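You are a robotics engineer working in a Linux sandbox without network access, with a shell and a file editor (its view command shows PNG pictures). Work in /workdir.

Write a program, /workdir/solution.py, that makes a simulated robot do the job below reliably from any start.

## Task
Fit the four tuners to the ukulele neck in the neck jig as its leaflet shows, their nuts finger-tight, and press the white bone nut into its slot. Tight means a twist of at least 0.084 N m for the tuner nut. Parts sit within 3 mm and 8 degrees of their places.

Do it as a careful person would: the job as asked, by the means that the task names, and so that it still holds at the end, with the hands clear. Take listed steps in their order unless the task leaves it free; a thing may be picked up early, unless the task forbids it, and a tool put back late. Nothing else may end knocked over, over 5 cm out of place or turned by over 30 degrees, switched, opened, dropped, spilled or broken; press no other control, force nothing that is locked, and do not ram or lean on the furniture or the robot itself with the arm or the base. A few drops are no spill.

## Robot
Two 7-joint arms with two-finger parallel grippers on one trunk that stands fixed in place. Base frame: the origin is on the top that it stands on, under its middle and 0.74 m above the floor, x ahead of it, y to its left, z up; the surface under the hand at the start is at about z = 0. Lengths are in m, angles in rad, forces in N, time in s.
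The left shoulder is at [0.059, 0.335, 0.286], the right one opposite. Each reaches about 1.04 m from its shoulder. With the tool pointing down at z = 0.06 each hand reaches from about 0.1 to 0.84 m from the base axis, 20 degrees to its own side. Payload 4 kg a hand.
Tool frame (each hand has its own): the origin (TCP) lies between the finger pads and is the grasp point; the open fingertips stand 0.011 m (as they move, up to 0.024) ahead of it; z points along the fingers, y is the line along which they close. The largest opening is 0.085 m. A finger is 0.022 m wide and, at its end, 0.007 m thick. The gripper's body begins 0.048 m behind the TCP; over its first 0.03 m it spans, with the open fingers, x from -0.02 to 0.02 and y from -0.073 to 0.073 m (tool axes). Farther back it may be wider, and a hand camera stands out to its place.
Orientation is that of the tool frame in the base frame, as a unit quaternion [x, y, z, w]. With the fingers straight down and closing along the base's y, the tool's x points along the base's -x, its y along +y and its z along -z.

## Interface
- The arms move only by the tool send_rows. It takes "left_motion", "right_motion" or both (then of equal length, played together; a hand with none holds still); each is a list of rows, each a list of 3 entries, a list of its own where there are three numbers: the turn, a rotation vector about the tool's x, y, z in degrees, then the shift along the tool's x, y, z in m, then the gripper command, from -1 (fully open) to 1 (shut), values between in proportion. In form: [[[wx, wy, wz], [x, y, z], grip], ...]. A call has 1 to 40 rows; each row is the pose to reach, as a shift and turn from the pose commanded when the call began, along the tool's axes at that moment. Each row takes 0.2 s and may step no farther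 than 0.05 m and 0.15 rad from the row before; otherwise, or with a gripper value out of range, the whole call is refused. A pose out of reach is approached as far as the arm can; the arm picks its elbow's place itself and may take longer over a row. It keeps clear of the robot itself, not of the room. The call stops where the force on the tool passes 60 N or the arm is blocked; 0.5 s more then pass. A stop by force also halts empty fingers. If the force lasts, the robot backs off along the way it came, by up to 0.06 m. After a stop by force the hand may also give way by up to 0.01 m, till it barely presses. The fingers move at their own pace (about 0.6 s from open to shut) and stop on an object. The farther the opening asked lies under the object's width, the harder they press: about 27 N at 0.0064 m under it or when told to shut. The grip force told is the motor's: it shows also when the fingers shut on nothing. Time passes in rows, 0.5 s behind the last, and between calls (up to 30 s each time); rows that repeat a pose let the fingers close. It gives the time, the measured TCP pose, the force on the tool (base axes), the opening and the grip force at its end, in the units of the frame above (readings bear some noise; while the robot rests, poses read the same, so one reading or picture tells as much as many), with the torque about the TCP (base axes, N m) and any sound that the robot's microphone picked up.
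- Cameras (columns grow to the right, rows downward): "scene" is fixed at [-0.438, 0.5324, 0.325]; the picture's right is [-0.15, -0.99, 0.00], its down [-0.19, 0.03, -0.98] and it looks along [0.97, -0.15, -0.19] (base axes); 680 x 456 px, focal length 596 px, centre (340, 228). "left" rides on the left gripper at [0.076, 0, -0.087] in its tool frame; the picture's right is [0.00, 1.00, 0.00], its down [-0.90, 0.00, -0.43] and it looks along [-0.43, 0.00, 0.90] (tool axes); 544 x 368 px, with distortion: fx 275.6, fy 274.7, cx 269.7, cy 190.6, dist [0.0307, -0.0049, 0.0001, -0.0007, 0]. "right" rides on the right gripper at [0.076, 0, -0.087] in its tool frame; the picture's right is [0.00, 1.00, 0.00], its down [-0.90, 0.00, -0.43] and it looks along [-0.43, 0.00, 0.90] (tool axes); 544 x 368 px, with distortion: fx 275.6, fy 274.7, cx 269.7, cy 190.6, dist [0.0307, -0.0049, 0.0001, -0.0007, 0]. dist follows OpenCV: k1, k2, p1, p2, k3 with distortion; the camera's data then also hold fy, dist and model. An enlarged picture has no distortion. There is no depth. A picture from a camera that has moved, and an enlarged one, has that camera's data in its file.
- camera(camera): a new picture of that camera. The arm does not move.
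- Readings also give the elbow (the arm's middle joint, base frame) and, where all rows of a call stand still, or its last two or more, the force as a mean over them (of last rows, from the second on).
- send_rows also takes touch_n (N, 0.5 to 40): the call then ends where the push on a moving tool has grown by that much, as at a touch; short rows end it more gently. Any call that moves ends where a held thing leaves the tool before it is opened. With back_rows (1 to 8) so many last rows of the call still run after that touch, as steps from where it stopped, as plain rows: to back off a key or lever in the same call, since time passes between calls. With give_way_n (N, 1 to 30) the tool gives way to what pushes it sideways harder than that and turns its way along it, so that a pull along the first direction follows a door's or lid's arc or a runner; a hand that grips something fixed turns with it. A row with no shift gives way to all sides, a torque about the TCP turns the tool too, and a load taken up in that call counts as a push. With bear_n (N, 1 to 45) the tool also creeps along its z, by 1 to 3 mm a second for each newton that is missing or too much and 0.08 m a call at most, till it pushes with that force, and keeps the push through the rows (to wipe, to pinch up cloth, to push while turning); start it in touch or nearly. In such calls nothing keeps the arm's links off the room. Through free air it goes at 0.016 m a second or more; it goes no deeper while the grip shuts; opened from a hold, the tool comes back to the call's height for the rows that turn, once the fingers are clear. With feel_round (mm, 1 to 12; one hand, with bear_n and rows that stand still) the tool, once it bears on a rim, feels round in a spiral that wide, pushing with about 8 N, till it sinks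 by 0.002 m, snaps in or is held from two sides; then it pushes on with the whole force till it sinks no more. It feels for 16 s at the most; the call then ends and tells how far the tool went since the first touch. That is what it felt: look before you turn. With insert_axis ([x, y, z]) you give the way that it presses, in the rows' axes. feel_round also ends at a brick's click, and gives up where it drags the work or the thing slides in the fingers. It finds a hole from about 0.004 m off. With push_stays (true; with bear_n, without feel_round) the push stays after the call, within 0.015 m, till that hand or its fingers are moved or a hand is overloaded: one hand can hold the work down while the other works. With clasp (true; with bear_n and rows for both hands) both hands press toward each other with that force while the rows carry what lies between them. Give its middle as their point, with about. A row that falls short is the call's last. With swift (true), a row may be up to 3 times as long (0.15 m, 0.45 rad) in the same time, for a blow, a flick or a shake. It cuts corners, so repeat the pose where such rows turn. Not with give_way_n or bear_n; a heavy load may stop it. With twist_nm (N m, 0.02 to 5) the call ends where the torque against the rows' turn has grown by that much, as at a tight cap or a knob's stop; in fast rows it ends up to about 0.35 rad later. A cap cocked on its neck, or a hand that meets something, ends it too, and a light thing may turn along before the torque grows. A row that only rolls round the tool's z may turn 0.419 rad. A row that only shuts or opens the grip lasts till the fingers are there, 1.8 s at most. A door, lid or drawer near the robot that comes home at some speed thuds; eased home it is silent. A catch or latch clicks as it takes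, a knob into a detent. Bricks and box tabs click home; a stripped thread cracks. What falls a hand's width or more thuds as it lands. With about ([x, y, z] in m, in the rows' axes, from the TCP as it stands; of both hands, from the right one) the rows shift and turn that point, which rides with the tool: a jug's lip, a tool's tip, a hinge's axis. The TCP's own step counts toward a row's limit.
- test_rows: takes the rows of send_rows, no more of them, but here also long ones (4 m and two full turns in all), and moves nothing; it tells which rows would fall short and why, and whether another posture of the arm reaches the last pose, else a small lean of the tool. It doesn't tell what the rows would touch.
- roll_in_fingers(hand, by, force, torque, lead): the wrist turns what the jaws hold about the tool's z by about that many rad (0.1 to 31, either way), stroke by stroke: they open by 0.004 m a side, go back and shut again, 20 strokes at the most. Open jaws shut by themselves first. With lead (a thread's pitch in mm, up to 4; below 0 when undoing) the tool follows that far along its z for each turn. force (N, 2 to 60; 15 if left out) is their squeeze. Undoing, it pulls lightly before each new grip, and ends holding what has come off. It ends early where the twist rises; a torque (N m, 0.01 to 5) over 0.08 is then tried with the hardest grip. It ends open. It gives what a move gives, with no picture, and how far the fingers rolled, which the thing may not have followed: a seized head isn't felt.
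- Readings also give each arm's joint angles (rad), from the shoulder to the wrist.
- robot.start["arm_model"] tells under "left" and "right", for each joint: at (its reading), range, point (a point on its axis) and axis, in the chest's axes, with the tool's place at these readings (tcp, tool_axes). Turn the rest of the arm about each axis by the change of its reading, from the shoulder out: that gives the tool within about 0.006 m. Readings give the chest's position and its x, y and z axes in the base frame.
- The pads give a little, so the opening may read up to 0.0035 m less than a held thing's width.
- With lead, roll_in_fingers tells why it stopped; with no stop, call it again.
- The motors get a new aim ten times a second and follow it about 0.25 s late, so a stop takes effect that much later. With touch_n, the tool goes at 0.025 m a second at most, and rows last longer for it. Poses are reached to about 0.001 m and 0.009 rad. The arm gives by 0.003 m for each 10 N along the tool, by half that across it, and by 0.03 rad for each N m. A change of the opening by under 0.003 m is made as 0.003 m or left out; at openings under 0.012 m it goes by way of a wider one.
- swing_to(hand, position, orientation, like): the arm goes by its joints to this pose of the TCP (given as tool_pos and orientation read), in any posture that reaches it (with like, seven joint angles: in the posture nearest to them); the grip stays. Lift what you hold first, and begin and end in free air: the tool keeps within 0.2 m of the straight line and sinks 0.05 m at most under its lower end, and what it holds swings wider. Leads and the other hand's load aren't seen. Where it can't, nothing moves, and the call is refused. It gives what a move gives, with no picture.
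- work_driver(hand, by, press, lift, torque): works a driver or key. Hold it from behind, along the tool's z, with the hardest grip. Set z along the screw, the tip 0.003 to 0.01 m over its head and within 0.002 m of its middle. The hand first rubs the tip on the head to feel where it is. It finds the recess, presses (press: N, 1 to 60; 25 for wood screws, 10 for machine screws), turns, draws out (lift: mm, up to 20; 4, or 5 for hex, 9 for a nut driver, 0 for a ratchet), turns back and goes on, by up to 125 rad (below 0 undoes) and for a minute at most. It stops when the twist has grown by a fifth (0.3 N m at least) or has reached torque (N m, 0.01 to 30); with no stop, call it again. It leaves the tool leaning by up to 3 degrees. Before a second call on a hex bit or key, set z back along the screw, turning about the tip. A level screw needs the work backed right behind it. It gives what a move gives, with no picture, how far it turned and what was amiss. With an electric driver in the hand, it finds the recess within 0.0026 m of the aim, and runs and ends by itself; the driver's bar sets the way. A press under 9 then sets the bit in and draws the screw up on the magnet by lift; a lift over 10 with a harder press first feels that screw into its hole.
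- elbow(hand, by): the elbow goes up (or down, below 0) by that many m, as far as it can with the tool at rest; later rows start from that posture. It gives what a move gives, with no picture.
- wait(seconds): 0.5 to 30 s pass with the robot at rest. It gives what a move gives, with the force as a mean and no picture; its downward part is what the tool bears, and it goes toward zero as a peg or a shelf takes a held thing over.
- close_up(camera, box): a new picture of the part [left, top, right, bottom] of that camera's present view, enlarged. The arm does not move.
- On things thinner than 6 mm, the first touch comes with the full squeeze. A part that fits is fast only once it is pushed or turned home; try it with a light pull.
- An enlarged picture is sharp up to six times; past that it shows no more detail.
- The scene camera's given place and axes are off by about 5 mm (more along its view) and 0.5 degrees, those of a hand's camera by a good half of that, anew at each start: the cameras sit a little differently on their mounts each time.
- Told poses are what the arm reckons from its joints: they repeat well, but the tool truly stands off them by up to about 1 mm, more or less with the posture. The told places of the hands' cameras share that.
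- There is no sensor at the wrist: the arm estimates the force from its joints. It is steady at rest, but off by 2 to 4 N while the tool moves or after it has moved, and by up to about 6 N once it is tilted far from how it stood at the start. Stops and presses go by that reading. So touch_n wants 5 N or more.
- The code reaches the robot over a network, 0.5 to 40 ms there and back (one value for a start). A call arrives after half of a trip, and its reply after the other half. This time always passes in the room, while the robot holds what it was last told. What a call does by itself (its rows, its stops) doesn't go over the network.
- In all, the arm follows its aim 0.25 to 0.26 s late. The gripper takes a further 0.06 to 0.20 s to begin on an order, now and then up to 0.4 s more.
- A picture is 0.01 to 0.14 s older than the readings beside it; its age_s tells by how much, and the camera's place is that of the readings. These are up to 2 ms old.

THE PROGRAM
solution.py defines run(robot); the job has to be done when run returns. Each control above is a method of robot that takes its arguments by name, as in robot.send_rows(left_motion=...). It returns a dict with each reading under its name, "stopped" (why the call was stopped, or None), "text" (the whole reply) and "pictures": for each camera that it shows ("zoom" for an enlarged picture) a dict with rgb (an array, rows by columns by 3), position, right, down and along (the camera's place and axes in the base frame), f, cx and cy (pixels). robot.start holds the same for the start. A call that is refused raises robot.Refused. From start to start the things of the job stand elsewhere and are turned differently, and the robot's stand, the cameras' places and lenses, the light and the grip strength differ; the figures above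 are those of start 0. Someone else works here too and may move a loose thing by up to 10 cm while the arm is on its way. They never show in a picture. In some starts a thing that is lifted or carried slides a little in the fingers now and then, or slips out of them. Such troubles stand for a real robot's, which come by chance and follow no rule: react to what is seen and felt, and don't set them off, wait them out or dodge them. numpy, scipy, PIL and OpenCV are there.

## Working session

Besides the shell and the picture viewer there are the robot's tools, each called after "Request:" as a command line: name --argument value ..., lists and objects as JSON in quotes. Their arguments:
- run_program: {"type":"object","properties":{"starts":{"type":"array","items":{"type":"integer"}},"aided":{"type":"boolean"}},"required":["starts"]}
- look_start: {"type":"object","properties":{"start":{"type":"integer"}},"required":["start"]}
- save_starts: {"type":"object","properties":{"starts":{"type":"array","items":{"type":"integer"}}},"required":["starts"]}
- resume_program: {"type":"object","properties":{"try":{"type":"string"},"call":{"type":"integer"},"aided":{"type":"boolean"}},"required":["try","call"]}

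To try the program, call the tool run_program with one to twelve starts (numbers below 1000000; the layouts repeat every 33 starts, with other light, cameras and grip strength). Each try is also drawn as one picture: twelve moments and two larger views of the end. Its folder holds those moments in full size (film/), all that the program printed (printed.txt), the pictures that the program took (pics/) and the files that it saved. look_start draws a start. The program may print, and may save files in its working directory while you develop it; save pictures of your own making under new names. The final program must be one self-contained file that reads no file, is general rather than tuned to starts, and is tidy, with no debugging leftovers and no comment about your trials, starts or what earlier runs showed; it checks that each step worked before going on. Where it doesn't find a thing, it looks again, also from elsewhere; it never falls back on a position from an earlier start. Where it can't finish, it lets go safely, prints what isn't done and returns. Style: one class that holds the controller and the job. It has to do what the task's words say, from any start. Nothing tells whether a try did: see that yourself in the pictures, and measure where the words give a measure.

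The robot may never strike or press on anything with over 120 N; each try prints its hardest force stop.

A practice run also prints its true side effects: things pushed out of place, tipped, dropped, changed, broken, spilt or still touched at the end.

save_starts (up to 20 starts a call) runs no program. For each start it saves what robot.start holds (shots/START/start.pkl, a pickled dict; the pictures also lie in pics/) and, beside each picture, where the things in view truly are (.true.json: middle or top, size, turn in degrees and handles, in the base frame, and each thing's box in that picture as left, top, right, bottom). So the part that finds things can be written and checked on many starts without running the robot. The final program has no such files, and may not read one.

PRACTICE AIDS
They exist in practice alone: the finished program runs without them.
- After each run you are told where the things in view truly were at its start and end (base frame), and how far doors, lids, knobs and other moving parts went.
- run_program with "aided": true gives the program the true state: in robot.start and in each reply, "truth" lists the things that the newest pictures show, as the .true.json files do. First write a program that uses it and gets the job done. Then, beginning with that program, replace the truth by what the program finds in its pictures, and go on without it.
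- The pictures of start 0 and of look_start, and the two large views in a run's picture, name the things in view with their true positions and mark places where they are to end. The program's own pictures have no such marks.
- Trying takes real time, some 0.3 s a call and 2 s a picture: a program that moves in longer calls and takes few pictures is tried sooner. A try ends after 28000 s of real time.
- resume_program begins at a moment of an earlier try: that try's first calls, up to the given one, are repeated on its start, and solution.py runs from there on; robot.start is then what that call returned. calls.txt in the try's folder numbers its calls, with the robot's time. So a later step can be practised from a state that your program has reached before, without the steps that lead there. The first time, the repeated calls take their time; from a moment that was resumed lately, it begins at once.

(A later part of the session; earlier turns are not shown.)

```bash
cd /workdir; ls; ls runs; for s in 1 5 28; do echo "=== $s"; grep -E "held|post|short|felt|borne|rolled|truth|close_up keys|== state" runs/012_start$s/log.txt | cut -c1-260 | tail -45; done
```

```text
dev
pics
runs
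shots
solution.py
start0
002_start1
004_start6
005_start6
006_start6
007_start0
007_start24
007_start5
007_start6
008_start1
008_start10
008_start14
008_start23
008_start24
008_start28
008_start5
008_start9
009_start0
009_start28
009_start6
010_start0
010_start28
010_start5
010_start6
011_start28
012_start1
012_start28
012_start5
=== 1
held nut 0.57 [-0.2921  0.0039  0.     -0.      0.     -0.    ]
post 0.9090909090909091 [-0.1445 -1.6183 -0.      0.    ]
short [0.     0.0003 0.01  ]
   truth {'name': 'brass tuner washer', 'centre': [0.34, -0.035, 0.039], 'yaw': -70.0, 'tilt': 2, 'foot_top_z': [0.038, 0.04]} rel tcp [-0.8777  0.0933 32.708 ]
   truth {'name': 'ukulele tuner', 'centre': [0.352, -0.035, 0.034], 'yaw': -90.0, 'tilt': 1, 'foot_top_z': [0.013, 0.056]} rel tcp [ 6.4989 -9.3891 37.6749]
   truth {'name': 'tuner nut', 'centre': [0.34, -0.035, 0.049], 'yaw': -143.0, 'tilt': 1, 'foot_top_z': [0.046, 0.053]} rel tcp [-0.9579  0.0659 22.7083]
short [0.0005 0.0003 0.0088]
   truth {'name': 'brass tuner washer', 'centre': [0.34, -0.035, 0.037], 'yaw': -70.0, 'tilt': 1, 'foot_top_z': [0.036, 0.038]} rel tcp [-1.3267  0.4901 33.5037]
   truth {'name': 'ukulele tuner', 'centre': [0.353, -0.035, 0.033], 'yaw': -90.0, 'tilt': 1, 'foot_top_z': [0.012, 0.055]} rel tcp [ 6.6355 -9.7865 37.5033]
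   truth {'name': 'tuner nut', 'centre': [0.341, -0.035, 0.048], 'yaw': -143.0, 'tilt': 1, 'foot_top_z': [0.045, 0.052]} rel tcp [-0.7544 -0.3311 22.5038]
#158 t308.4 roll_ l n0 {'by': 12, 'force': 20, 'torque': 0.12, 'lead': 1.25} p[0.3397, -0.0338, 0.0674] F[-1.4, -0.6, -1.2] T[0.0, -0.26, 0.1] w0.0211 f0 q[0.4, 0.83, -0.81, 1.77, 0.76, 0.87, 1.93] fingers rolled: 12.008 / strokes: 5
rolled [-0.001   0.0024  0.0057] 5719]
fingers rolled: 12.008
   truth {'name': 'brass tuner washer', 'centre': [0.341, -0.034, 0.037], 'yaw': -70.0, 'tilt': 0, 'foot_top_z': [0.036, 0.038]} rel tcp [-1.406   0.6483 30.389 ]
   truth {'name': 'ukulele tuner', 'centre': [0.352, -0.035, 0.033], 'yaw': -93.0, 'tilt': 0, 'foot_top_z': [0.012, 0.054]} rel tcp [-12.098    3.5284  34.3115]
   truth {'name': 'tuner nut', 'centre': [0.34, -0.034, 0.046], 'yaw': -110.0, 'tilt': 0, 'foot_top_z': [0.043, 0.049]} rel tcp [-0.4321  0.19   21.3978]
#160 t364.9 roll_ l n0 {'by': 12, 'force': 20, 'torque': 0.12, 'lead': 1.25} p[0.341, -0.034, 0.0654] F[-1.7, -0.4, -1.2] T[0.19, -0.15, 0.13] w0.0211 f0 q[0.47, 0.79, -0.69, 1.77, 0.66, 0.82, 1.45] fingers rolled: 12.008 / strokes: 5
rolled [0.0003 0.0022 0.0037] .5852]
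fingers rolled: 12.008
   truth {'name': 'brass tuner washer', 'centre': [0.34, -0.034, 0.037], 'yaw': -70.0, 'tilt': 0, 'foot_top_z': [0.036, 0.038]} rel tcp [ 0.7765  0.4788 28.403 ]
   truth {'name': 'ukulele tuner', 'centre': [0.352, -0.035, 0.033], 'yaw': -93.0, 'tilt': 0, 'foot_top_z': [0.012, 0.054]} rel tcp [-10.7567  -3.0382  32.3546]
   truth {'name': 'tuner nut', 'centre': [0.34, -0.034, 0.043], 'yaw': -77.0, 'tilt': 0, 'foot_top_z': [0.04, 0.047]} rel tcp [ 0.8188  0.423  22.4034]
#162 t421.0 roll_ l n0 {'by': 12, 'force': 20, 'torque': 0.12, 'lead': 1.25} p[0.3413, -0.0329, 0.0635] F[-1.0, 0.0, -0.9] T[-0.04, -0.05, 0.12] w0.0211 f0 q[0.54, 0.75, -0.56, 1.79, 0.53, 0.75, 1.0] fingers rolled: 12.008 / strokes: 6
rolled [0.0006 0.0033 0.0018] .597]
fingers rolled: 12.008
   truth {'name': 'brass tuner washer', 'centre': [0.34, -0.034, 0.037], 'yaw': -70.0, 'tilt': 0, 'foot_top_z': [0.036, 0.038]} rel tcp [ 1.1933  0.3829 26.5251]
   truth {'name': 'ukulele tuner', 'centre': [0.352, -0.035, 0.033], 'yaw': -93.0, 'tilt': 0, 'foot_top_z': [0.012, 0.054]} rel tcp [-6.7137 -8.7265 30.4619]
   truth {'name': 'tuner nut', 'centre': [0.34, -0.034, 0.041], 'yaw': -45.0, 'tilt': 0, 'foot_top_z': [0.038, 0.044]} rel tcp [ 1.2694  0.345  22.526 ]
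   truth {'name': 'brass tuner washer', 'centre': [0.34, -0.034, 0.037], 'yaw': -70.0, 'tilt': 0, 'foot_top_z': [0.036, 0.038]} rel tcp [ 0.2298  0.5121 54.8119]
   truth {'name': 'ukulele tuner', 'centre': [0.352, -0.035, 0.033], 'yaw': -93.0, 'tilt': 0, 'foot_top_z': [0.012, 0.054]} rel tcp [-7.6772 -8.5972 58.7487]
   truth {'name': 'tuner nut', 'centre': [0.34, -0.034, 0.041], 'yaw': -45.0, 'tilt': 0, 'foot_top_z': [0.038, 0.044]} rel tcp [ 0.3059  0.4742 50.8128]
== state 165 nut
   truth {'name': 'white bone nut', 'centre': [0.379, -0.098, 0.005], 'yaw': 138.0, 'tilt': 0, 'foot_top_z': [0.0, 0.01]} rel tcp [-0.1934  0.2605 87.3023]
   truth {'name': 'ukulele neck', 'centre': [0.32, 0.112, 0.034], 'yaw': -90.0, 'tilt': 0, 'foot_top_z': [0.024, 0.045]} rel tcp [  0.2955 -49.2916  46.2015]
   truth {'name': 'white bone nut', 'centre': [0.319, 0.063, 0.057], 'yaw': -90.0, 'tilt': 0, 'foot_top_z': [0.052, 0.062]} rel tcp [-0.9986 -0.2526 23.2995]
held bone nut 0.55 [ 0.3553  0.     -0.      0.      0.      0.    ]
short [ 0.0005 -0.0005  0.0031]
   truth {'name': 'ukulele neck', 'centre': [0.319, 0.111, 0.034], 'yaw': -90.0, 'tilt': 0, 'foot_top_z': [0.024, 0.045]} rel tcp [ -1.2793 -48.78    35.7997]
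   truth {'name': 'white bone nut', 'centre': [0.32, 0.062, 0.046], 'yaw': -90.0, 'tilt': 0, 'foot_top_z': [0.041, 0.051]} rel tcp [-0.5494  0.2491 23.8995]
borne [ 0.0002 -0.0006  0.0022]
   truth {'name': 'ukulele neck', 'centre': [0.319, 0.111, 0.034], 'yaw': -90.0, 'tilt': 0, 'foot_top_z': [0.024, 0.045]} rel tcp [ -1.0468 -48.8766  34.8978]
   truth {'name': 'white bone nut', 'centre': [0.32, 0.062, 0.045], 'yaw': -90.0, 'tilt': 0, 'foot_top_z': [0.04, 0.05]} rel tcp [-0.2971  0.1505 23.9994]
   truth {'name': 'ukulele neck', 'centre': [0.319, 0.111, 0.034], 'yaw': -90.0, 'tilt': 0, 'foot_top_z': [0.024, 0.045]} rel tcp [ -0.7074 -47.9999  47.5025]
   truth {'name': 'white bone nut', 'centre': [0.32, 0.062, 0.046], 'yaw': -90.0, 'tilt': 0, 'foot_top_z': [0.041, 0.051]} rel tcp [ 0.0224  1.0292 35.6023]
== state 183 bone
=== 5
   truth {'name': 'ukulele tuner', 'centre': [0.202, 0.016, 0.033], 'yaw': -90.0, 'tilt': 0, 'foot_top_z': [0.012, 0.054]} rel tcp [  4.9679 -10.5618  37.5121]
   truth {'name': 'brass tuner washer', 'centre': [0.19, 0.015, 0.037], 'yaw': -55.0, 'tilt': 1, 'foot_top_z': [0.036, 0.038]} rel tcp [ 1.3093  0.9053 33.4971]
   truth {'name': 'tuner nut', 'centre': [0.19, 0.016, 0.049], 'yaw': -158.0, 'tilt': 0, 'foot_top_z': [0.045, 0.052]} rel tcp [ 0.3716  0.5038 21.4988]
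short [0.0004 0.0003 0.0092]
   truth {'name': 'ukulele tuner', 'centre': [0.202, 0.016, 0.033], 'yaw': -90.0, 'tilt': 0, 'foot_top_z': [0.012, 0.054]} rel tcp [  4.8264 -10.4904  37.1198]
   truth {'name': 'brass tuner washer', 'centre': [0.19, 0.015, 0.037], 'yaw': -55.0, 'tilt': 0, 'foot_top_z': [0.036, 0.038]} rel tcp [ 1.1789  0.9789 33.1009]
   truth {'name': 'tuner nut', 'centre': [0.19, 0.016, 0.048], 'yaw': -158.0, 'tilt': 0, 'foot_top_z': [0.045, 0.051]} rel tcp [ 0.2728  0.5851 22.0998]
#193 t377.8 roll_ l n0 {'by': 12, 'force': 20, 'torque': 0.12, 'lead': 1.25} p[0.1909, 0.0166, 0.0673] F[-1.1, -1.3, -0.1] T[0.21, -0.12, -0.01] w0.0199 f0 q[0.54, 0.69, -0.9, 2.17, 0.88, 0.7, 1.7] fingers rolled: 12.008 / strokes: 5
rolled [0.0009 0.0004 0.0064] , 0.6131]
fingers rolled: 12.008
   truth {'name': 'ukulele tuner', 'centre': [0.202, 0.016, 0.033], 'yaw': -91.0, 'tilt': 0, 'foot_top_z': [0.012, 0.054]} rel tcp [-9.3241  5.9948 34.3101]
   truth {'name': 'brass tuner washer', 'centre': [0.19, 0.016, 0.037], 'yaw': -55.0, 'tilt': 0, 'foot_top_z': [0.036, 0.038]} rel tcp [ 0.4864 -0.9107 30.3017]
   truth {'name': 'tuner nut', 'centre': [0.19, 0.016, 0.046], 'yaw': -125.0, 'tilt': 0, 'foot_top_z': [0.043, 0.049]} rel tcp [ 0.4584 -0.9396 21.3018]
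#195 t434.0 roll_ l n0 {'by': 12, 'force': 20, 'torque': 0.12, 'lead': 1.25} p[0.1906, 0.0169, 0.0646] F[1.2, -1.5, 1.0] T[0.14, 0.16, -0.04] w0.0199 f0 q[0.6, 0.65, -0.79, 2.18, 0.82, 0.62, 1.21] fingers rolled: 12.008 / strokes: 5
rolled [0.0006 0.0007 0.0037]  0.6241]
fingers rolled: 12.008
   truth {'name': 'ukulele tuner', 'centre': [0.202, 0.015, 0.033], 'yaw': -92.0, 'tilt': 0, 'foot_top_z': [0.012, 0.054]} rel tcp [-11.535   -0.8613  31.5964]
   truth {'name': 'brass tuner washer', 'centre': [0.19, 0.016, 0.037], 'yaw': -55.0, 'tilt': 0, 'foot_top_z': [0.036, 0.038]} rel tcp [ 0.5073 -0.5423 27.6112]
   truth {'name': 'tuner nut', 'centre': [0.19, 0.016, 0.043], 'yaw': -93.0, 'tilt': 0, 'foot_top_z': [0.04, 0.047]} rel tcp [ 0.5171 -0.6266 21.6118]
#197 t490.6 roll_ l n0 {'by': 12, 'force': 20, 'torque': 0.12, 'lead': 1.25} p[0.1904, 0.0172, 0.0632] F[0.5, 0.3, 0.0] T[-0.08, -0.01, 0.05] w0.0199 f0 q[0.7, 0.6, -0.65, 2.19, 0.7, 0.55, 0.74] fingers rolled: 12.008 / strokes: 6
rolled [0.0004 0.001  0.0023] 61, 0.637]
fingers rolled: 12.008
   truth {'name': 'ukulele tuner', 'centre': [0.202, 0.016, 0.033], 'yaw': -92.0, 'tilt': 0, 'foot_top_z': [0.012, 0.054]} rel tcp [-9.646  -6.2925 30.2556]
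   truth {'name': 'brass tuner washer', 'centre': [0.19, 0.016, 0.037], 'yaw': -54.0, 'tilt': 0, 'foot_top_z': [0.036, 0.038]} rel tcp [ 0.7615 -0.3448 26.2172]
   truth {'name': 'tuner nut', 'centre': [0.19, 0.016, 0.041], 'yaw': -60.0, 'tilt': 0, 'foot_top_z': [0.038, 0.044]} rel tcp [ 0.79   -0.4199 22.218 ]
   truth {'name': 'ukulele tuner', 'centre': [0.202, 0.016, 0.033], 'yaw': -92.0, 'tilt': 0, 'foot_top_z': [0.012, 0.054]} rel tcp [-10.2383  -6.3003  58.8585]
   truth {'name': 'brass tuner washer', 'centre': [0.19, 0.016, 0.037], 'yaw': -54.0, 'tilt': 0, 'foot_top_z': [0.036, 0.038]} rel tcp [ 0.2295 -0.4586 54.8213]
   truth {'name': 'tuner nut', 'centre': [0.19, 0.016, 0.041], 'yaw': -60.0, 'tilt': 0, 'foot_top_z': [0.038, 0.044]} rel tcp [ 0.2576 -0.5339 50.8221]
== state 200 nut
   truth {'name': 'ukulele tuner', 'centre': [0.138, 0.016, 0.033], 'yaw': 90.0, 'tilt': 0, 'foot_top_z': [0.012, 0.054]} rel tcp [ -8.1837 -11.3485 386.9285]
   truth {'name': 'ukulele neck', 'centre': [0.17, 0.163, 0.034], 'yaw': -90.0, 'tilt': 0, 'foot_top_z': [0.024, 0.045]} rel tcp [126.2825   0.4718 231.5862]
   truth {'name': 'ukulele neck', 'centre': [0.17, 0.163, 0.034], 'yaw': -90.0, 'tilt': 0, 'foot_top_z': [0.024, 0.045]} rel tcp [126.2825   0.4718 231.5862]
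   truth {'name': 'white bone nut', 'centre': [-0.051, -0.109, 0.005], 'yaw': -154.0, 'tilt': 0, 'foot_top_z': [0.0, 0.01]} rel tcp [ 3.164   2.3628 86.5567]
   truth {'name': 'ukulele neck', 'centre': [0.17, 0.163, 0.034], 'yaw': -90.0, 'tilt': 0, 'foot_top_z': [0.024, 0.045]} rel tcp [  3.6069 -48.5067  47.3964]
   truth {'name': 'white bone nut', 'centre': [0.17, 0.114, 0.057], 'yaw': -90.0, 'tilt': 0, 'foot_top_z': [0.052, 0.062]} rel tcp [ 0.989   0.4499 24.453 ]
held bone nut 0.51 [ 0.2456 -0.      0.      0.      0.      0.    ]
short [ 0.0004 -0.0001  0.003 ]
   truth {'name': 'ukulele neck', 'centre': [0.17, 0.162, 0.034], 'yaw': -90.0, 'tilt': 0, 'foot_top_z': [0.024, 0.045]} rel tcp [  1.7774 -48.2247  37.0335]
   truth {'name': 'white bone nut', 'centre': [0.17, 0.113, 0.046], 'yaw': -90.0, 'tilt': 0, 'foot_top_z': [0.041, 0.051]} rel tcp [ 0.5534  0.7537 25.0077]
borne [ 0.0001 -0.0001  0.0023]
   truth {'name': 'ukulele neck', 'centre': [0.17, 0.162, 0.034], 'yaw': -90.0, 'tilt': 0, 'foot_top_z': [0.024, 0.045]} rel tcp [  1.8774 -48.1543  36.4058]
   truth {'name': 'white bone nut', 'centre': [0.17, 0.113, 0.045], 'yaw': -90.0, 'tilt': 1, 'foot_top_z': [0.04, 0.051]} rel tcp [ 0.7337  0.8025 25.2737]
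   truth {'name': 'ukulele neck', 'centre': [0.17, 0.163, 0.034], 'yaw': -90.0, 'tilt': 0, 'foot_top_z': [0.024, 0.045]} rel tcp [  5.0705 -49.3893  50.3704]
   truth {'name': 'white bone nut', 'centre': [0.17, 0.114, 0.045], 'yaw': -90.0, 'tilt': 0, 'foot_top_z': [0.04, 0.05]} rel tcp [ 3.5083 -0.3722 39.5594]
== state 236 bone
=== 28
held nut 0.53 [-0.4079 -0.0735 -0.     -0.      0.     -0.    ]
post 0.8181818181818182 [ 0.0245 -1.0633 -0.      0.    ]
short [-0.0003  0.0002  0.0096]
   truth {'name': 'ukulele tuner', 'centre': [0.352, 0.065, 0.033], 'yaw': -90.0, 'tilt': 0, 'foot_top_z': [0.012, 0.054]} rel tcp [ 9.1148 -8.4253 37.463 ]
   truth {'name': 'brass tuner washer', 'centre': [0.34, 0.065, 0.037], 'yaw': -109.0, 'tilt': 0, 'foot_top_z': [0.036, 0.038]} rel tcp [ 0.3676 -0.193  33.4988]
   truth {'name': 'tuner nut', 'centre': [0.34, 0.065, 0.048], 'yaw': 107.0, 'tilt': 0, 'foot_top_z': [0.045, 0.052]} rel tcp [ 0.3185 -0.1972 22.4989]
short [-0.0003  0.0002  0.0094]
   truth {'name': 'ukulele tuner', 'centre': [0.352, 0.065, 0.033], 'yaw': -90.0, 'tilt': 0, 'foot_top_z': [0.012, 0.054]} rel tcp [ 9.0013 -8.4839 37.2771]
   truth {'name': 'brass tuner washer', 'centre': [0.34, 0.065, 0.037], 'yaw': -109.0, 'tilt': 0, 'foot_top_z': [0.036, 0.038]} rel tcp [ 0.2797 -0.2309 33.2994]
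   truth {'name': 'tuner nut', 'centre': [0.34, 0.065, 0.048], 'yaw': 107.0, 'tilt': 0, 'foot_top_z': [0.045, 0.051]} rel tcp [ 0.2593 -0.2228 22.2994]
#169 t296.7 roll_ l n0 {'by': 12, 'force': 20, 'torque': 0.12, 'lead': 1.25} p[0.3393, 0.0668, 0.0684] F[-1.5, 0.3, -1.2] T[-0.11, -0.13, 0.11] w0.0201 f0 q[0.18, 0.72, -0.82, 2.03, 0.78, 0.73, 1.83] fingers rolled: 12.008 / strokes: 5
rolled [-0.0007  0.002   0.0075] 061]
fingers rolled: 12.008
   truth {'name': 'ukulele tuner', 'centre': [0.352, 0.066, 0.033], 'yaw': -90.0, 'tilt': 0, 'foot_top_z': [0.012, 0.054]} rel tcp [-12.653    2.0646  35.3657]
   truth {'name': 'brass tuner washer', 'centre': [0.341, 0.066, 0.037], 'yaw': -109.0, 'tilt': 0, 'foot_top_z': [0.036, 0.038]} rel tcp [-1.8404 -0.028  31.4023]
   truth {'name': 'tuner nut', 'centre': [0.34, 0.066, 0.046], 'yaw': 139.0, 'tilt': 0, 'foot_top_z': [0.043, 0.049]} rel tcp [-0.8515 -0.3402 22.4065]
#171 t352.0 roll_ l n0 {'by': 12, 'force': 20, 'torque': 0.12, 'lead': 1.25} p[0.3405, 0.0673, 0.0678] F[-1.1, -0.3, 0.0] T[0.13, -0.03, 0.03] w0.0213 f0 q[0.23, 0.68, -0.73, 2.03, 0.69, 0.68, 1.38] fingers rolled: 12.008 / strokes: 5
rolled [0.0005 0.0025 0.0069] 6149]
fingers rolled: 12.008
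   truth {'name': 'ukulele tuner', 'centre': [0.352, 0.066, 0.033], 'yaw': -92.0, 'tilt': 0, 'foot_top_z': [0.012, 0.054]} rel tcp [-10.7838  -4.8601  34.7141]
   truth {'name': 'brass tuner washer', 'centre': [0.34, 0.067, 0.037], 'yaw': -109.0, 'tilt': 0, 'foot_top_z': [0.036, 0.038]} rel tcp [ 0.121   0.3163 30.8037]
   truth {'name': 'tuner nut', 'centre': [0.34, 0.066, 0.043], 'yaw': 171.0, 'tilt': 0, 'foot_top_z': [0.04, 0.047]} rel tcp [ 0.5671 -0.6986 24.8228]
#173 t384.9 roll_ l n0 {'by': 12, 'force': 20, 'torque': 0.12, 'lead': 1.25} p[0.34, 0.0673, 0.0699] F[-1.1, 0.5, -1.1] T[-0.12, -0.07, -0.03] w0.0061 f33 q[0.48, 0.57, -0.35, 2.04, 0.32, 0.57, 0.32] fingers rolled: 4.887 / strokes: 3 / stopped: the grip shut 
rolled [0.     0.0025 0.009 ] 5989, 0.4698]
fingers rolled: 4.887
   truth {'name': 'ukulele tuner', 'centre': [0.352, 0.066, 0.033], 'yaw': -88.0, 'tilt': 1, 'foot_top_z': [0.012, 0.054]} rel tcp [  2.8193 -11.864   36.8591]
   truth {'name': 'brass tuner washer', 'centre': [0.341, 0.066, 0.037], 'yaw': -111.0, 'tilt': 0, 'foot_top_z': [0.036, 0.038]} rel tcp [ 0.7951 -1.0314 32.9151]
   truth {'name': 'tuner nut', 'centre': [0.34, 0.066, 0.043], 'yaw': -106.0, 'tilt': 1, 'foot_top_z': [0.039, 0.046]} rel tcp [ 0.7262  0.0046 26.9216]
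   truth {'name': 'ukulele tuner', 'centre': [0.351, 0.067, 0.055], 'yaw': -88.0, 'tilt': 1, 'foot_top_z': [0.034, 0.076]} rel tcp [  2.2517 -12.0761  36.7456]
   truth {'name': 'brass tuner washer', 'centre': [0.34, 0.067, 0.06], 'yaw': -111.0, 'tilt': 4, 'foot_top_z': [0.059, 0.062]} rel tcp [ 0.2479 -1.2343 31.8018]
   truth {'name': 'tuner nut', 'centre': [0.339, 0.066, 0.065], 'yaw': -106.0, 'tilt': 1, 'foot_top_z': [0.061, 0.068]} rel tcp [ 1.1399 -0.0161 26.8298]
== state 176 nut
   truth {'name': 'white bone nut', 'centre': [0.117, 0.053, 0.005], 'yaw': -49.0, 'tilt': 0, 'foot_top_z': [0.0, 0.01]} rel tcp [ 0.2393 -1.1096 86.7967]
   truth {'name': 'ukulele neck', 'centre': [0.319, 0.212, 0.036], 'yaw': -89.0, 'tilt': 3, 'foot_top_z': [0.022, 0.049]} rel tcp [ -1.1017 -49.192   44.8017]
   truth {'name': 'white bone nut', 'centre': [0.32, 0.163, 0.057], 'yaw': -90.0, 'tilt': 0, 'foot_top_z': [0.052, 0.062]} rel tcp [-0.1998 -0.1482 23.8998]
held bone nut 0.46 [1.0833 0.     0.     0.     0.     0.    ]
short [-0.     -0.0001  0.0051]
   truth {'name': 'ukulele neck', 'centre': [0.319, 0.212, 0.036], 'yaw': -89.0, 'tilt': 3, 'foot_top_z': [0.022, 0.049]} rel tcp [ -0.3015 -49.2722  35.7015]
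   truth {'name': 'white bone nut', 'centre': [0.319, 0.163, 0.048], 'yaw': -90.0, 'tilt': 0, 'foot_top_z': [0.043, 0.053]} rel tcp [-0.3996 -0.2484 23.7996]
borne [ 0.0007 -0.0002  0.0038]
   truth {'name': 'ukulele neck', 'centre': [0.319, 0.212, 0.036], 'yaw': -89.0, 'tilt': 3, 'foot_top_z': [0.022, 0.049]} rel tcp [ -1.4153 -49.3025  34.4849]
   truth {'name': 'white bone nut', 'centre': [0.32, 0.163, 0.047], 'yaw': -90.0, 'tilt': 1, 'foot_top_z': [0.041, 0.052]} rel tcp [-0.3814 -0.3005 23.4971]
   truth {'name': 'ukulele neck', 'centre': [0.318, 0.212, 0.036], 'yaw': -89.0, 'tilt': 3, 'foot_top_z': [0.022, 0.049]} rel tcp [ -1.306  -49.2028  47.8028]
   truth {'name': 'white bone nut', 'centre': [0.318, 0.163, 0.047], 'yaw': -90.0, 'tilt': 3, 'foot_top_z': [0.041, 0.053]} rel tcp [-1.426  -0.2029 36.8029]
== state 194 bone
```

```bash
cd /workdir; wc -l dev/src/*.py dev/*.py; cat dev/src/a_vision.py
```

```text
   370 dev/src/a_vision.py
   308 dev/src/b_control.py
   218 dev/src/c_fetch.py
   135 dev/src/d_job.py
    38 dev/base.py
    22 dev/build.py
    29 dev/cal0.py
    28 dev/cal1.py
    60 dev/core0.py
    61 dev/devwrap.py
    22 dev/e1.py
    48 dev/e2.py
    30 dev/e3.py
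    21 dev/geo1.py
    32 dev/geo2.py
    25 dev/geo3.py
    46 dev/m1.py
    11 dev/m2.py
     4 dev/m3.py
    13 dev/mont.py
    28 dev/s1.py
    25 dev/s2.py
    24 dev/s3.py
  1031 dev/sol.py
    18 dev/t1.py
    15 dev/t2.py
    45 dev/t3.py
    22 dev/t4.py
    11 dev/t5.py
    16 dev/t6.py
    34 dev/t7.py
    13 dev/table.py
     8 dev/truth.py
    30 dev/util.py
   116 dev/v0.py
    19 dev/w0.py
     8 dev/w1.py
  2984 total
"""Fit four tuners, their washers and nuts, and the bone nut to a ukulele neck.

Parts are found by matching their outlines in the pictures of the hand cameras.
Each camera is calibrated on the jig, and every part is measured again in the
fingers, right above its place, before it is put in.
"""
import itertools
from types import SimpleNamespace

import cv2
import numpy as np
from scipy import ndimage, optimize
from scipy.spatial.transform import Rotation

MM = 0.001
UP = np.array([0.0, 0.0, 1.0])
HANDS = ("left", "right")


# ---------------------------------------------------------------- geometry

def turn(vector):
    return Rotation.from_rotvec(vector).as_matrix()


def turn_of(matrix):
    return Rotation.from_matrix(matrix).as_rotvec()


def wrap(angle, period=2 * np.pi):
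    return (angle + period / 2) % period - period / 2


def heading(angle):
    return np.array([np.cos(angle), np.sin(angle), 0.0])


def bearing(vector):
    return np.arctan2(vector[1], vector[0])


def gap(a, b):
    """Level distance between two points."""
    return np.hypot(a[0] - b[0], a[1] - b[1])


def tool_down(yaw, lean=0.0):
    """Fingers down and the camera looking toward yaw; they lean that way by lean."""
    return turn(UP * yaw) @ turn([0, -lean, 0]) @ np.diag([-1.0, 1.0, -1.0])


def fingertip(width):
    """How far the fingertips stand ahead of the TCP at this opening."""
    return np.sqrt(0.05715 ** 2 - (width / 2 - 0.006) ** 2) - 0.03295


def attitude(pose):
    """A pose is x, y, z, yaw and perhaps two tilts about the base's x and y."""
    level = turn(UP * pose[3])
    return turn([pose[4], pose[5], 0]) @ level if len(pose) > 4 else level


def spot(pose, *local_mm):
    """A point of a thing, given in mm in its own frame."""
    return pose[:3] + attitude(pose) @ np.array(local_mm) * MM


def carried(outline, position, axes):
    return np.hstack([outline[:, :3] @ axes.T + position, outline[:, 3:] @ axes.T])


def placed(outline, pose):
    return carried(outline, pose[:3], attitude(pose))


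def silhouette(edges, up, depth, view):
    """The outline of a thing's top, taken down to its foot where the camera sees its side."""
    facing = np.sum(np.cross(edges[:, 3:], up) * (view.eye - edges[:, :3]), 1) > 0
    return edges - np.outer(facing, np.r_[depth * up, 0, 0, 0])


# An outline has a point and a tangent in each row; its thing lies to the left.

def path(corners, z, step, inset=0.0, closed=True):
    corners = np.array(corners, float)
    rows = []
    for a, b in list(zip(corners, np.roll(corners, -1, 0)))[:None if closed else -1]:
        length = np.linalg.norm(b - a)
        along = (b - a) / length
        for s in np.linspace(inset, length - inset, max(2, round(length / step))):
            rows.append([*(a + s * along) * MM, z * MM, *along, 0])
    return np.array(rows)


def box(x, y, length, width, z, step, inset=0.0, hole=False):
    corners = [(x + i * length / 2, y + j * width / 2)
               for i, j in ((-1, -1), (1, -1), (1, 1), (-1, 1))]
    return path(corners[::-1] if hole else corners, z, step, inset)


def circle(x, y, radius, z, count, hole=False):
    a = np.arange(count) * 2 * np.pi / count
    sense = -1 if hole else 1
    return np.stack([(x + radius * np.cos(a)) * MM, (y + radius * np.sin(a)) * MM,
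                     np.full(count, z * MM), -sense * np.sin(a), sense * np.cos(a), 0 * a], 1)


# ---------------------------------------------------------------- the kit
# Sizes in mm. Each thing's origin is on its underside. The jig and the neck
# have theirs amid the four posts, with x toward the heel.

POSTS = [(-24, -20), (-24, 20), (24, -20), (24, 20)]
JIG_CORNERS = [(69, 39), (69, 63), (-69, 63), (-69, -63), (69, -63), (69, -39), (320, -39), (320, 39)]
JIG = np.vstack([path(JIG_CORNERS, 12, 6, 3)] + [box(x, y, 23, 21, 15, 6, 3, hole=True) for x, y in POSTS])
JIG_RIM = np.vstack([path([(69, 50), (69, 63), (0, 63)], 12, 1, 1.5, closed=False),
                     path([(0, -63), (69, -63), (69, -50)], 12, 1, 1.5, closed=False)])
PLATE = np.vstack([box(0, 0, 88, 72, 15, 2.5, 2)]
                  + [box(x, y, 23, 21, 15, 2.5, 3, hole=True) for x, y in POSTS])
HEAD_CORNERS = [(66, 18), (48, 33), (-52, 37), (-60.5, 18), (-66, 0),
                (-60.5, -18), (-52, -37), (48, -33), (66, -18)]
HEAD_RIM = path(HEAD_CORNERS, 12, 2.5, 1.5, closed=False)
HEAD = np.vstack([HEAD_RIM] + [circle(x, y, 4.6, 12, 20, hole=True) for x, y in POSTS])
HEAD_NEAR = HEAD[HEAD[:, 0] > 0.008]
NECK = np.vstack([HEAD_RIM, path([(66, -18), (310, -23), (310, 23), (66, 18)], 20, 3, closed=False)])
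RACK = box(0, 0, 160, 36, 6, 3, 2)
RACK_RIBS = np.vstack([box(x, 0, 6, 24, 14, 1.5) for x in (-60, -20, 20, 60)])
BUTTON = box(27.6, 0, 13.6, 16.9, 5.6, 1, 2.5)
TUNER = np.vstack([box(0, 0, 19.4, 21, 10, 1.5, 2), BUTTON[::2],
                   path([(12, -1.7), (20, -1.7)], 6, 1.5, closed=False),
                   path([(20, 1.7), (12, 1.7)], 6, 1.5, closed=False)])
TUNER_ENDS = np.vstack([box(0, 0, 19.4, 21, 10, 0.7, 2), BUTTON])
TUNER_ENDS = TUNER_ENDS[(np.abs(TUNER_ENDS[:, 1]) > 0.004) & (np.abs(TUNER_ENDS[:, 1]) < 0.01)]
POST_TOP = circle(0, 0, 3, 41.3, 36)
NUT = np.vstack([path([7.5 * heading(a)[:2] for a in np.radians(np.arange(0, 360, 60))], 6, 1, 0.8),
                 circle(0, 0, 4.22, 6, 26, hole=True)])
WASHER = np.vstack([circle(0, 0, 8, 2, 48), circle(0, 0, 4.25, 2, 26, hole=True)])
BONE = np.vstack([box(0, 0, 5.8, 35.8, 10, 1.2, 0.8),
                  path([(2.9, 17.9), (-2.9, 17.9)], 10, 0.4, 0.8, closed=False),
                  path([(-2.9, -17.9), (2.9, -17.9)], 10, 0.4, 0.8, closed=False)])

# Weights of red, green and blue that make a material stand out from the rest.
PALE = np.array([-0.7, 0.0, 1.0])
PINE = np.array([0.0, 1.0, -0.3])
PLY = np.array([0.0, 0.0, 1.0])
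ORANGE = np.array([1.6, -0.8, -0.3])
BRASS = np.array([0.0, 1.0, -1.0])


def kind(outline, material, period, score, width, hold, turns, in_hand, play):
    """How to know a part and how to take it.

    It looks the same every period degrees, and is sure from this score on. It is
    width wide between the pads, the fingertips come to its point hold, and the
    hand may be turned against it by any of turns. The camera then sees in_hand of
    it, and it may sit off by play: mm along the tool's axes, then mrad about them.
    """
    return SimpleNamespace(outline=outline, material=material, period=np.radians(period), score=score,
                           width=width * MM, hold=np.array(hold) * MM, turns=np.radians(turns),
                           in_hand=in_hand, play=np.array(play) * MM + 1e-6)


KINDS = {
    "tuner": kind(TUNER, PALE, 360, 0.62, 22, (0, 0, 4), (0, 180), TUNER_ENDS, (2, 0, 0.3, 0, 30, 0)),
    "neck": kind(HEAD, ORANGE, 360, 0.62, 36, (95, 0, 4), (0,), HEAD_NEAR, (2, 0.2, 0.2, 2, 20, 20)),
    "washer": kind(WASHER, BRASS, 10, 0.45, 16, (0, 0, 0), range(0, 360, 15), WASHER, (2, 0.1, 0.3, 5, 30, 0)),
    "nut": kind(NUT, PALE, 60, 0.8, 13, (0, 0, 1), range(0, 360, 60), NUT, (2, 0.1, 0, 0, 0, 0)),
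    "bone nut": kind(BONE, PALE, 180, 0.84, 6, (0, 0, 5), (90, 270), BONE, (2, 0, 0, 0, 0, 0))}


# ---------------------------------------------------------------- vision

FRAME = np.array([544, 368])        # size of a hand camera's picture
FOCUS = 275.0                       # and its focal length, roughly


def camera_axes(picture):
    return np.array([picture["right"], picture["down"], picture["along"]]).T


def mounted(view, mount):
    """The view with its camera at this place and with these axes in the tool's frame."""
    view.eye, view.axes = view.tcp + view.tool @ mount[0], view.tool @ mount[1]
    return view


def project(view, points):
    c = (points - view.eye) @ view.axes
    return view.centre + view.f * c[..., :2] / np.maximum(c[..., 2:], 1e-3)


def unproject(view, pixels, z):
    flat = (np.asarray(pixels, float) - view.centre) / view.f
    ray = np.concatenate([flat, np.ones_like(flat[..., :1])], -1) @ view.axes.T
    return view.eye + ray * (z - view.eye[2]) / np.minimum(ray[..., 2:], -1e-3)


def visible(view, points):
    """Which points are in the picture and not behind a finger."""
    pixels = project(view, points)
    seen = np.all((pixels > 2) & (pixels < np.array(view.size) - 3), -1)
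    eye = (view.eye - view.tcp) @ view.tool
    ray = (points - view.eye) @ view.tool + 1e-9
    inner, tip = view.width / 2, fingertip(view.width)
    for x, y0, y1, z0, z1 in ((0.012, inner + 0.0008, inner + 0.009, tip - 0.04, tip + 0.001),
                              (0.009, inner + 0.007, inner + 0.022, tip - 0.04, tip - 0.004),
                              (0.02, min(inner, 0.012 + inner / 2), inner + 0.06, -0.07, tip - 0.03)):
        for side in (-1, 1):
            a = (np.array([-x, side * y0, z0]) - eye) / ray
            b = (np.array([x, side * y1, z1]) - eye) / ray
            enter, leave = np.minimum(a, b).max(-1), np.maximum(a, b).min(-1)
            seen &= (enter > leave) | (enter > 1)
    return seen


def from_above(view, centre, z, half, step):
    """The log colours of a level square as seen from straight above."""
    ticks = np.arange(-half, half + 1) * step
    x, y = np.meshgrid(centre[0] + ticks, centre[1] + ticks)
    points = np.stack([x, y, np.full_like(x, z)], -1)
    pixels = project(view, points).astype(np.float32)
    shrink = step * view.f / np.linalg.norm(points[half, half] - view.eye)
    smooth = cv2.GaussianBlur(view.rgb, (0, 0), max(0.5, 0.4 * shrink))
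    colours = cv2.remap(smooth, pixels[..., 0], pixels[..., 1], cv2.INTER_LINEAR,
                        borderMode=cv2.BORDER_REPLICATE)
    return np.log(colours + 10), points, visible(view, points)


def search(view, outline, material, centre, radius, yaws, step, count=1, contrast=0.025):
    """The best level poses of an outline near centre, as (score, pose); 1 is a full score."""
    level = centre[2] + np.median(outline[:, 2])
    shapes = []
    for yaw in yaws:
        edges = placed(outline, np.array([*centre[:3], yaw]))
        flat = unproject(view, project(view, edges[:, :3]), level) if radius < 0.1 else edges
        shapes.append((np.rint((flat[:, :2] - centre[:2]) / step).astype(int), edges[:, 3:5]))
    arm = max(np.abs(cells).max() for cells, _ in shapes)
    span = int(np.ceil(radius / step))
    colours, _, seen = from_above(view, centre, level, span + arm, step)
    shade = (colours @ material).astype(np.float32)
    slope = np.stack([ndimage.gaussian_filter(shade, 1.0, order=o) for o in ((0, 1), (1, 0))], -1)
    slope /= np.sqrt(np.sum(slope ** 2, -1, keepdims=True) + contrast ** 2)
    slope *= ndimage.binary_erosion(seen)[..., None]
    scores, turns = np.full((2, 2 * span + 1, 2 * span + 1), -1.0)
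    for yaw, (cells, tangents) in zip(yaws, shapes):
        (x0, y0), (x1, y1) = cells.min(0), cells.max(0)
        stencil = np.zeros((y1 - y0 + 1, x1 - x0 + 1, 2), np.float32)
        np.add.at(stencil, (cells[:, 1] - y0, cells[:, 0] - x0), tangents[:, ::-1] * [-1, 1])
        part = slope[arm + y0:arm + y1 + 2 * span + 1, arm + x0:arm + x1 + 2 * span + 1]
        match = cv2.matchTemplate(np.ascontiguousarray(part), stencil, cv2.TM_CCORR) / len(cells)
        turns[match > scores], scores = yaw, np.maximum(scores, match)
    found = []
    for _ in range(count):
        _, score, _, (i, j) = cv2.minMaxLoc(scores)
        found.append((score, np.array([centre[0] + (i - span) * step,
                                       centre[1] + (j - span) * step, centre[2], turns[j, i]])))
        cv2.circle(scores, (i, j), int(0.012 / step), -1.0, -1)
    return found


def brass_spots(view, centre, radius):
    """Rough poses of the washers near centre, known by their colour."""
    step = 0.0007
    colours, points, seen = from_above(view, centre, centre[2], int(radius / step), step)
    usual = np.median(np.log(view.rgb[::4, ::4] + 10) @ BRASS)
    labels, count = ndimage.label(ndimage.binary_fill_holes(seen & (colours @ BRASS > usual + 0.6)))
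    spots = [points[labels == k] for k in 1 + np.flatnonzero(np.bincount(labels.ravel())[1:] > 120)]
    return [np.r_[s.mean(0), 0] for s in spots if np.ptp(s, axis=0).max() < 0.024]


def edge_points(view, edges, material, reach):
    """Where the picture's edge lies across each outline point, and how clear it is."""
    pixels = project(view, edges[:, :3])
    along = project(view, edges[:, :3] + 1e-4 * edges[:, 3:]) - pixels
    along /= np.linalg.norm(along, axis=1, keepdims=True) + 1e-12
    outward = along[:, ::-1] * [-1, 1]
    offsets = np.arange(-reach - 3, reach + 3.1, 0.5)
    profile = 0
    for k in range(-2, 3):
        at = ((pixels + k * along)[:, None] + outward[:, None] * offsets[:, None]).astype(np.float32)
        profile = profile + cv2.remap(view.rgb, at[..., 0], at[..., 1], cv2.INTER_LINEAR,
                                      borderMode=cv2.BORDER_REPLICATE) / 5
    shade = (profile / (profile.mean(1, keepdims=True) + 10)) @ material
    fall = -2 * ndimage.gaussian_filter1d(shade, 1.8, axis=1, order=1)[:, 5:-5]
    rows, peak = np.arange(len(edges)), np.argmax(fall[:, 1:-1], 1) + 1
    a, b, c = (fall[rows, peak + k] for k in (-1, 0, 1))
    offset = offsets[peak + 5] + 0.25 * np.clip((a - c) / np.minimum(a - 2 * b + c, -1e-9), -2, 2)
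    clear = np.clip((b - 0.008) / 0.025, 0, 1) * (b >= a) * (b >= c)
    return pixels + outward * offset[:, None], outward, clear * visible(view, edges[:, :3])


def fit(views, shape, guess, spread, material, reaches=(6, 3, 2), start=None):
    """Refine guess till shape(values, view) lies on the edges of the pictures.

    Gives the values and the share of the visible outline that has an edge.
    """
    guess, spread = np.array(guess, float), np.array(spread, float)
    values = guess if start is None else start
    for reach in reaches:
        found = [edge_points(v, shape(values, v), material, reach) for v in views]
        clear = np.concatenate([f[2] for f in found])

        def misses(trial):
            return np.concatenate([np.sum((project(v, shape(trial, v)[:, :3]) - at) * outward, 1)
                                   for v, (at, outward, _) in zip(views, found)])

        miss = misses(values)
        jacobian = np.stack([(misses(values + 0.001 * d) - miss) * 1000 for d in np.diag(spread)], 1)
        step = np.zeros(len(values))
        for k in range(8):
            weight = clear / (1 + ((miss + jacobian @ step) / max(0.6, reach / 1.5 ** k)) ** 2)
            step = -np.linalg.solve(jacobian.T @ (jacobian * weight[:, None]) + np.eye(len(step)),
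                                    jacobian.T @ (weight * miss) + (values - guess) / spread)
        values = values + step * spread
    shown = sum(visible(v, shape(values, v)[:, :3]).sum() for v in views)
    near = np.abs(miss + jacobian @ step) < 1.5
    return values, np.sum(clear * near) / max(shown, 0.3 * len(clear))


def fit_pose(views, outline, guess, spread, material, reaches=(6, 3, 2)):
    return fit(views, lambda pose, _: placed(outline, pose), guess, spread, material, reaches)


def fit_washer(views, rough):
    """A washer's pose, however it leans, and the share of its outline that is seen."""
    def shape(values, view):
        axes = turn([*values[3:], 0])
        return silhouette(carried(WASHER, values[:3] - MM * axes[:, 2], axes), axes[:, 2], 2 * MM, view)

    tilts = [(0, 0)] + [0.8 * heading(a)[:2] for a in np.radians(np.arange(0, 360, 45))]
    values, share = max((fit(views, shape, [*rough[:3], *tilt], [0.004] * 3 + [0.3] * 2, BRASS, (14, 8, 4, 2))
                         for tilt in tilts), key=lambda found: found[1])
    return np.r_[values[:3] - MM * UP, 0, values[3:]], share


def finger_edges(width):
    """The edges of the fingertips that their camera sees against the jig, in the tool's frame."""
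    inner, tip = width / 2 / MM, fingertip(width) / MM - 0.4
    right = np.vstack([path([(9.7, inner + 1), (9.7, inner + 5.5)], tip, 0.4, closed=False),
                       path([(-4.7, inner), (7.7, inner)], tip, 0.6, closed=False)])
    return np.vstack([right, right * [1, -1, 1, -1, 1, -1]])


def fit_mount(views, seen, told):
    """The camera's mount and the jig's pose that explain pictures of the plate and the fingers.

    seen holds the plate's pose in each view, as that view's camera was placed so far.
    The arm may stand a little off its told pose in each of them.
    """
    def mount(values):
        return told[0] + values[:3], turn(values[3:6]) @ told[1]

    def shape(values, view):
        offset, axes = mount(values)
        eye, off = view.tcp + view.tool @ offset, values[11:].reshape(-1, 3)[[v is view for v in views]][0]
        plate = placed(PLATE, values[6:10] + np.r_[off, 0]) - np.r_[eye, 0, 0, 0]
        # Halfway along their rays the fingers' edges look the same and aren't hidden by the fingers.
        fingers = (carried(finger_edges(values[10]), view.tcp, view.tool) - np.r_[eye, 0, 0, 0]) / 2
        # A camera off its place sees the same as one on it would of a moved scene.
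        return carried(np.vstack([plate, fingers]), view.eye, view.axes @ (view.tool @ axes).T)

    def misses(values):
        pixels = [project(v, shape(values, v)[:len(PLATE):6, :3]) - project(v, placed(PLATE, pose)[::6, :3])
                  for v, pose in zip(views, seen)]
        return np.r_[np.ravel(pixels), (values - guess) / spread]

    guess = np.r_[np.zeros(6), np.mean(seen, 0) * [1, 1, 0, 1], views[0].width, np.zeros(3 * len(views))]
    spread = np.r_[[0.004] * 3, [0.008] * 3, 0.02, 0.02, 0.0007, 0.1, 0.001, [0.0004] * 3 * len(views)]
    start = optimize.least_squares(misses, guess, x_scale=spread).x
    values, share = fit(views, shape, guess, spread, PLY, (10, 6, 3, 2), start)
    return mount(values), values[6:10], share
```

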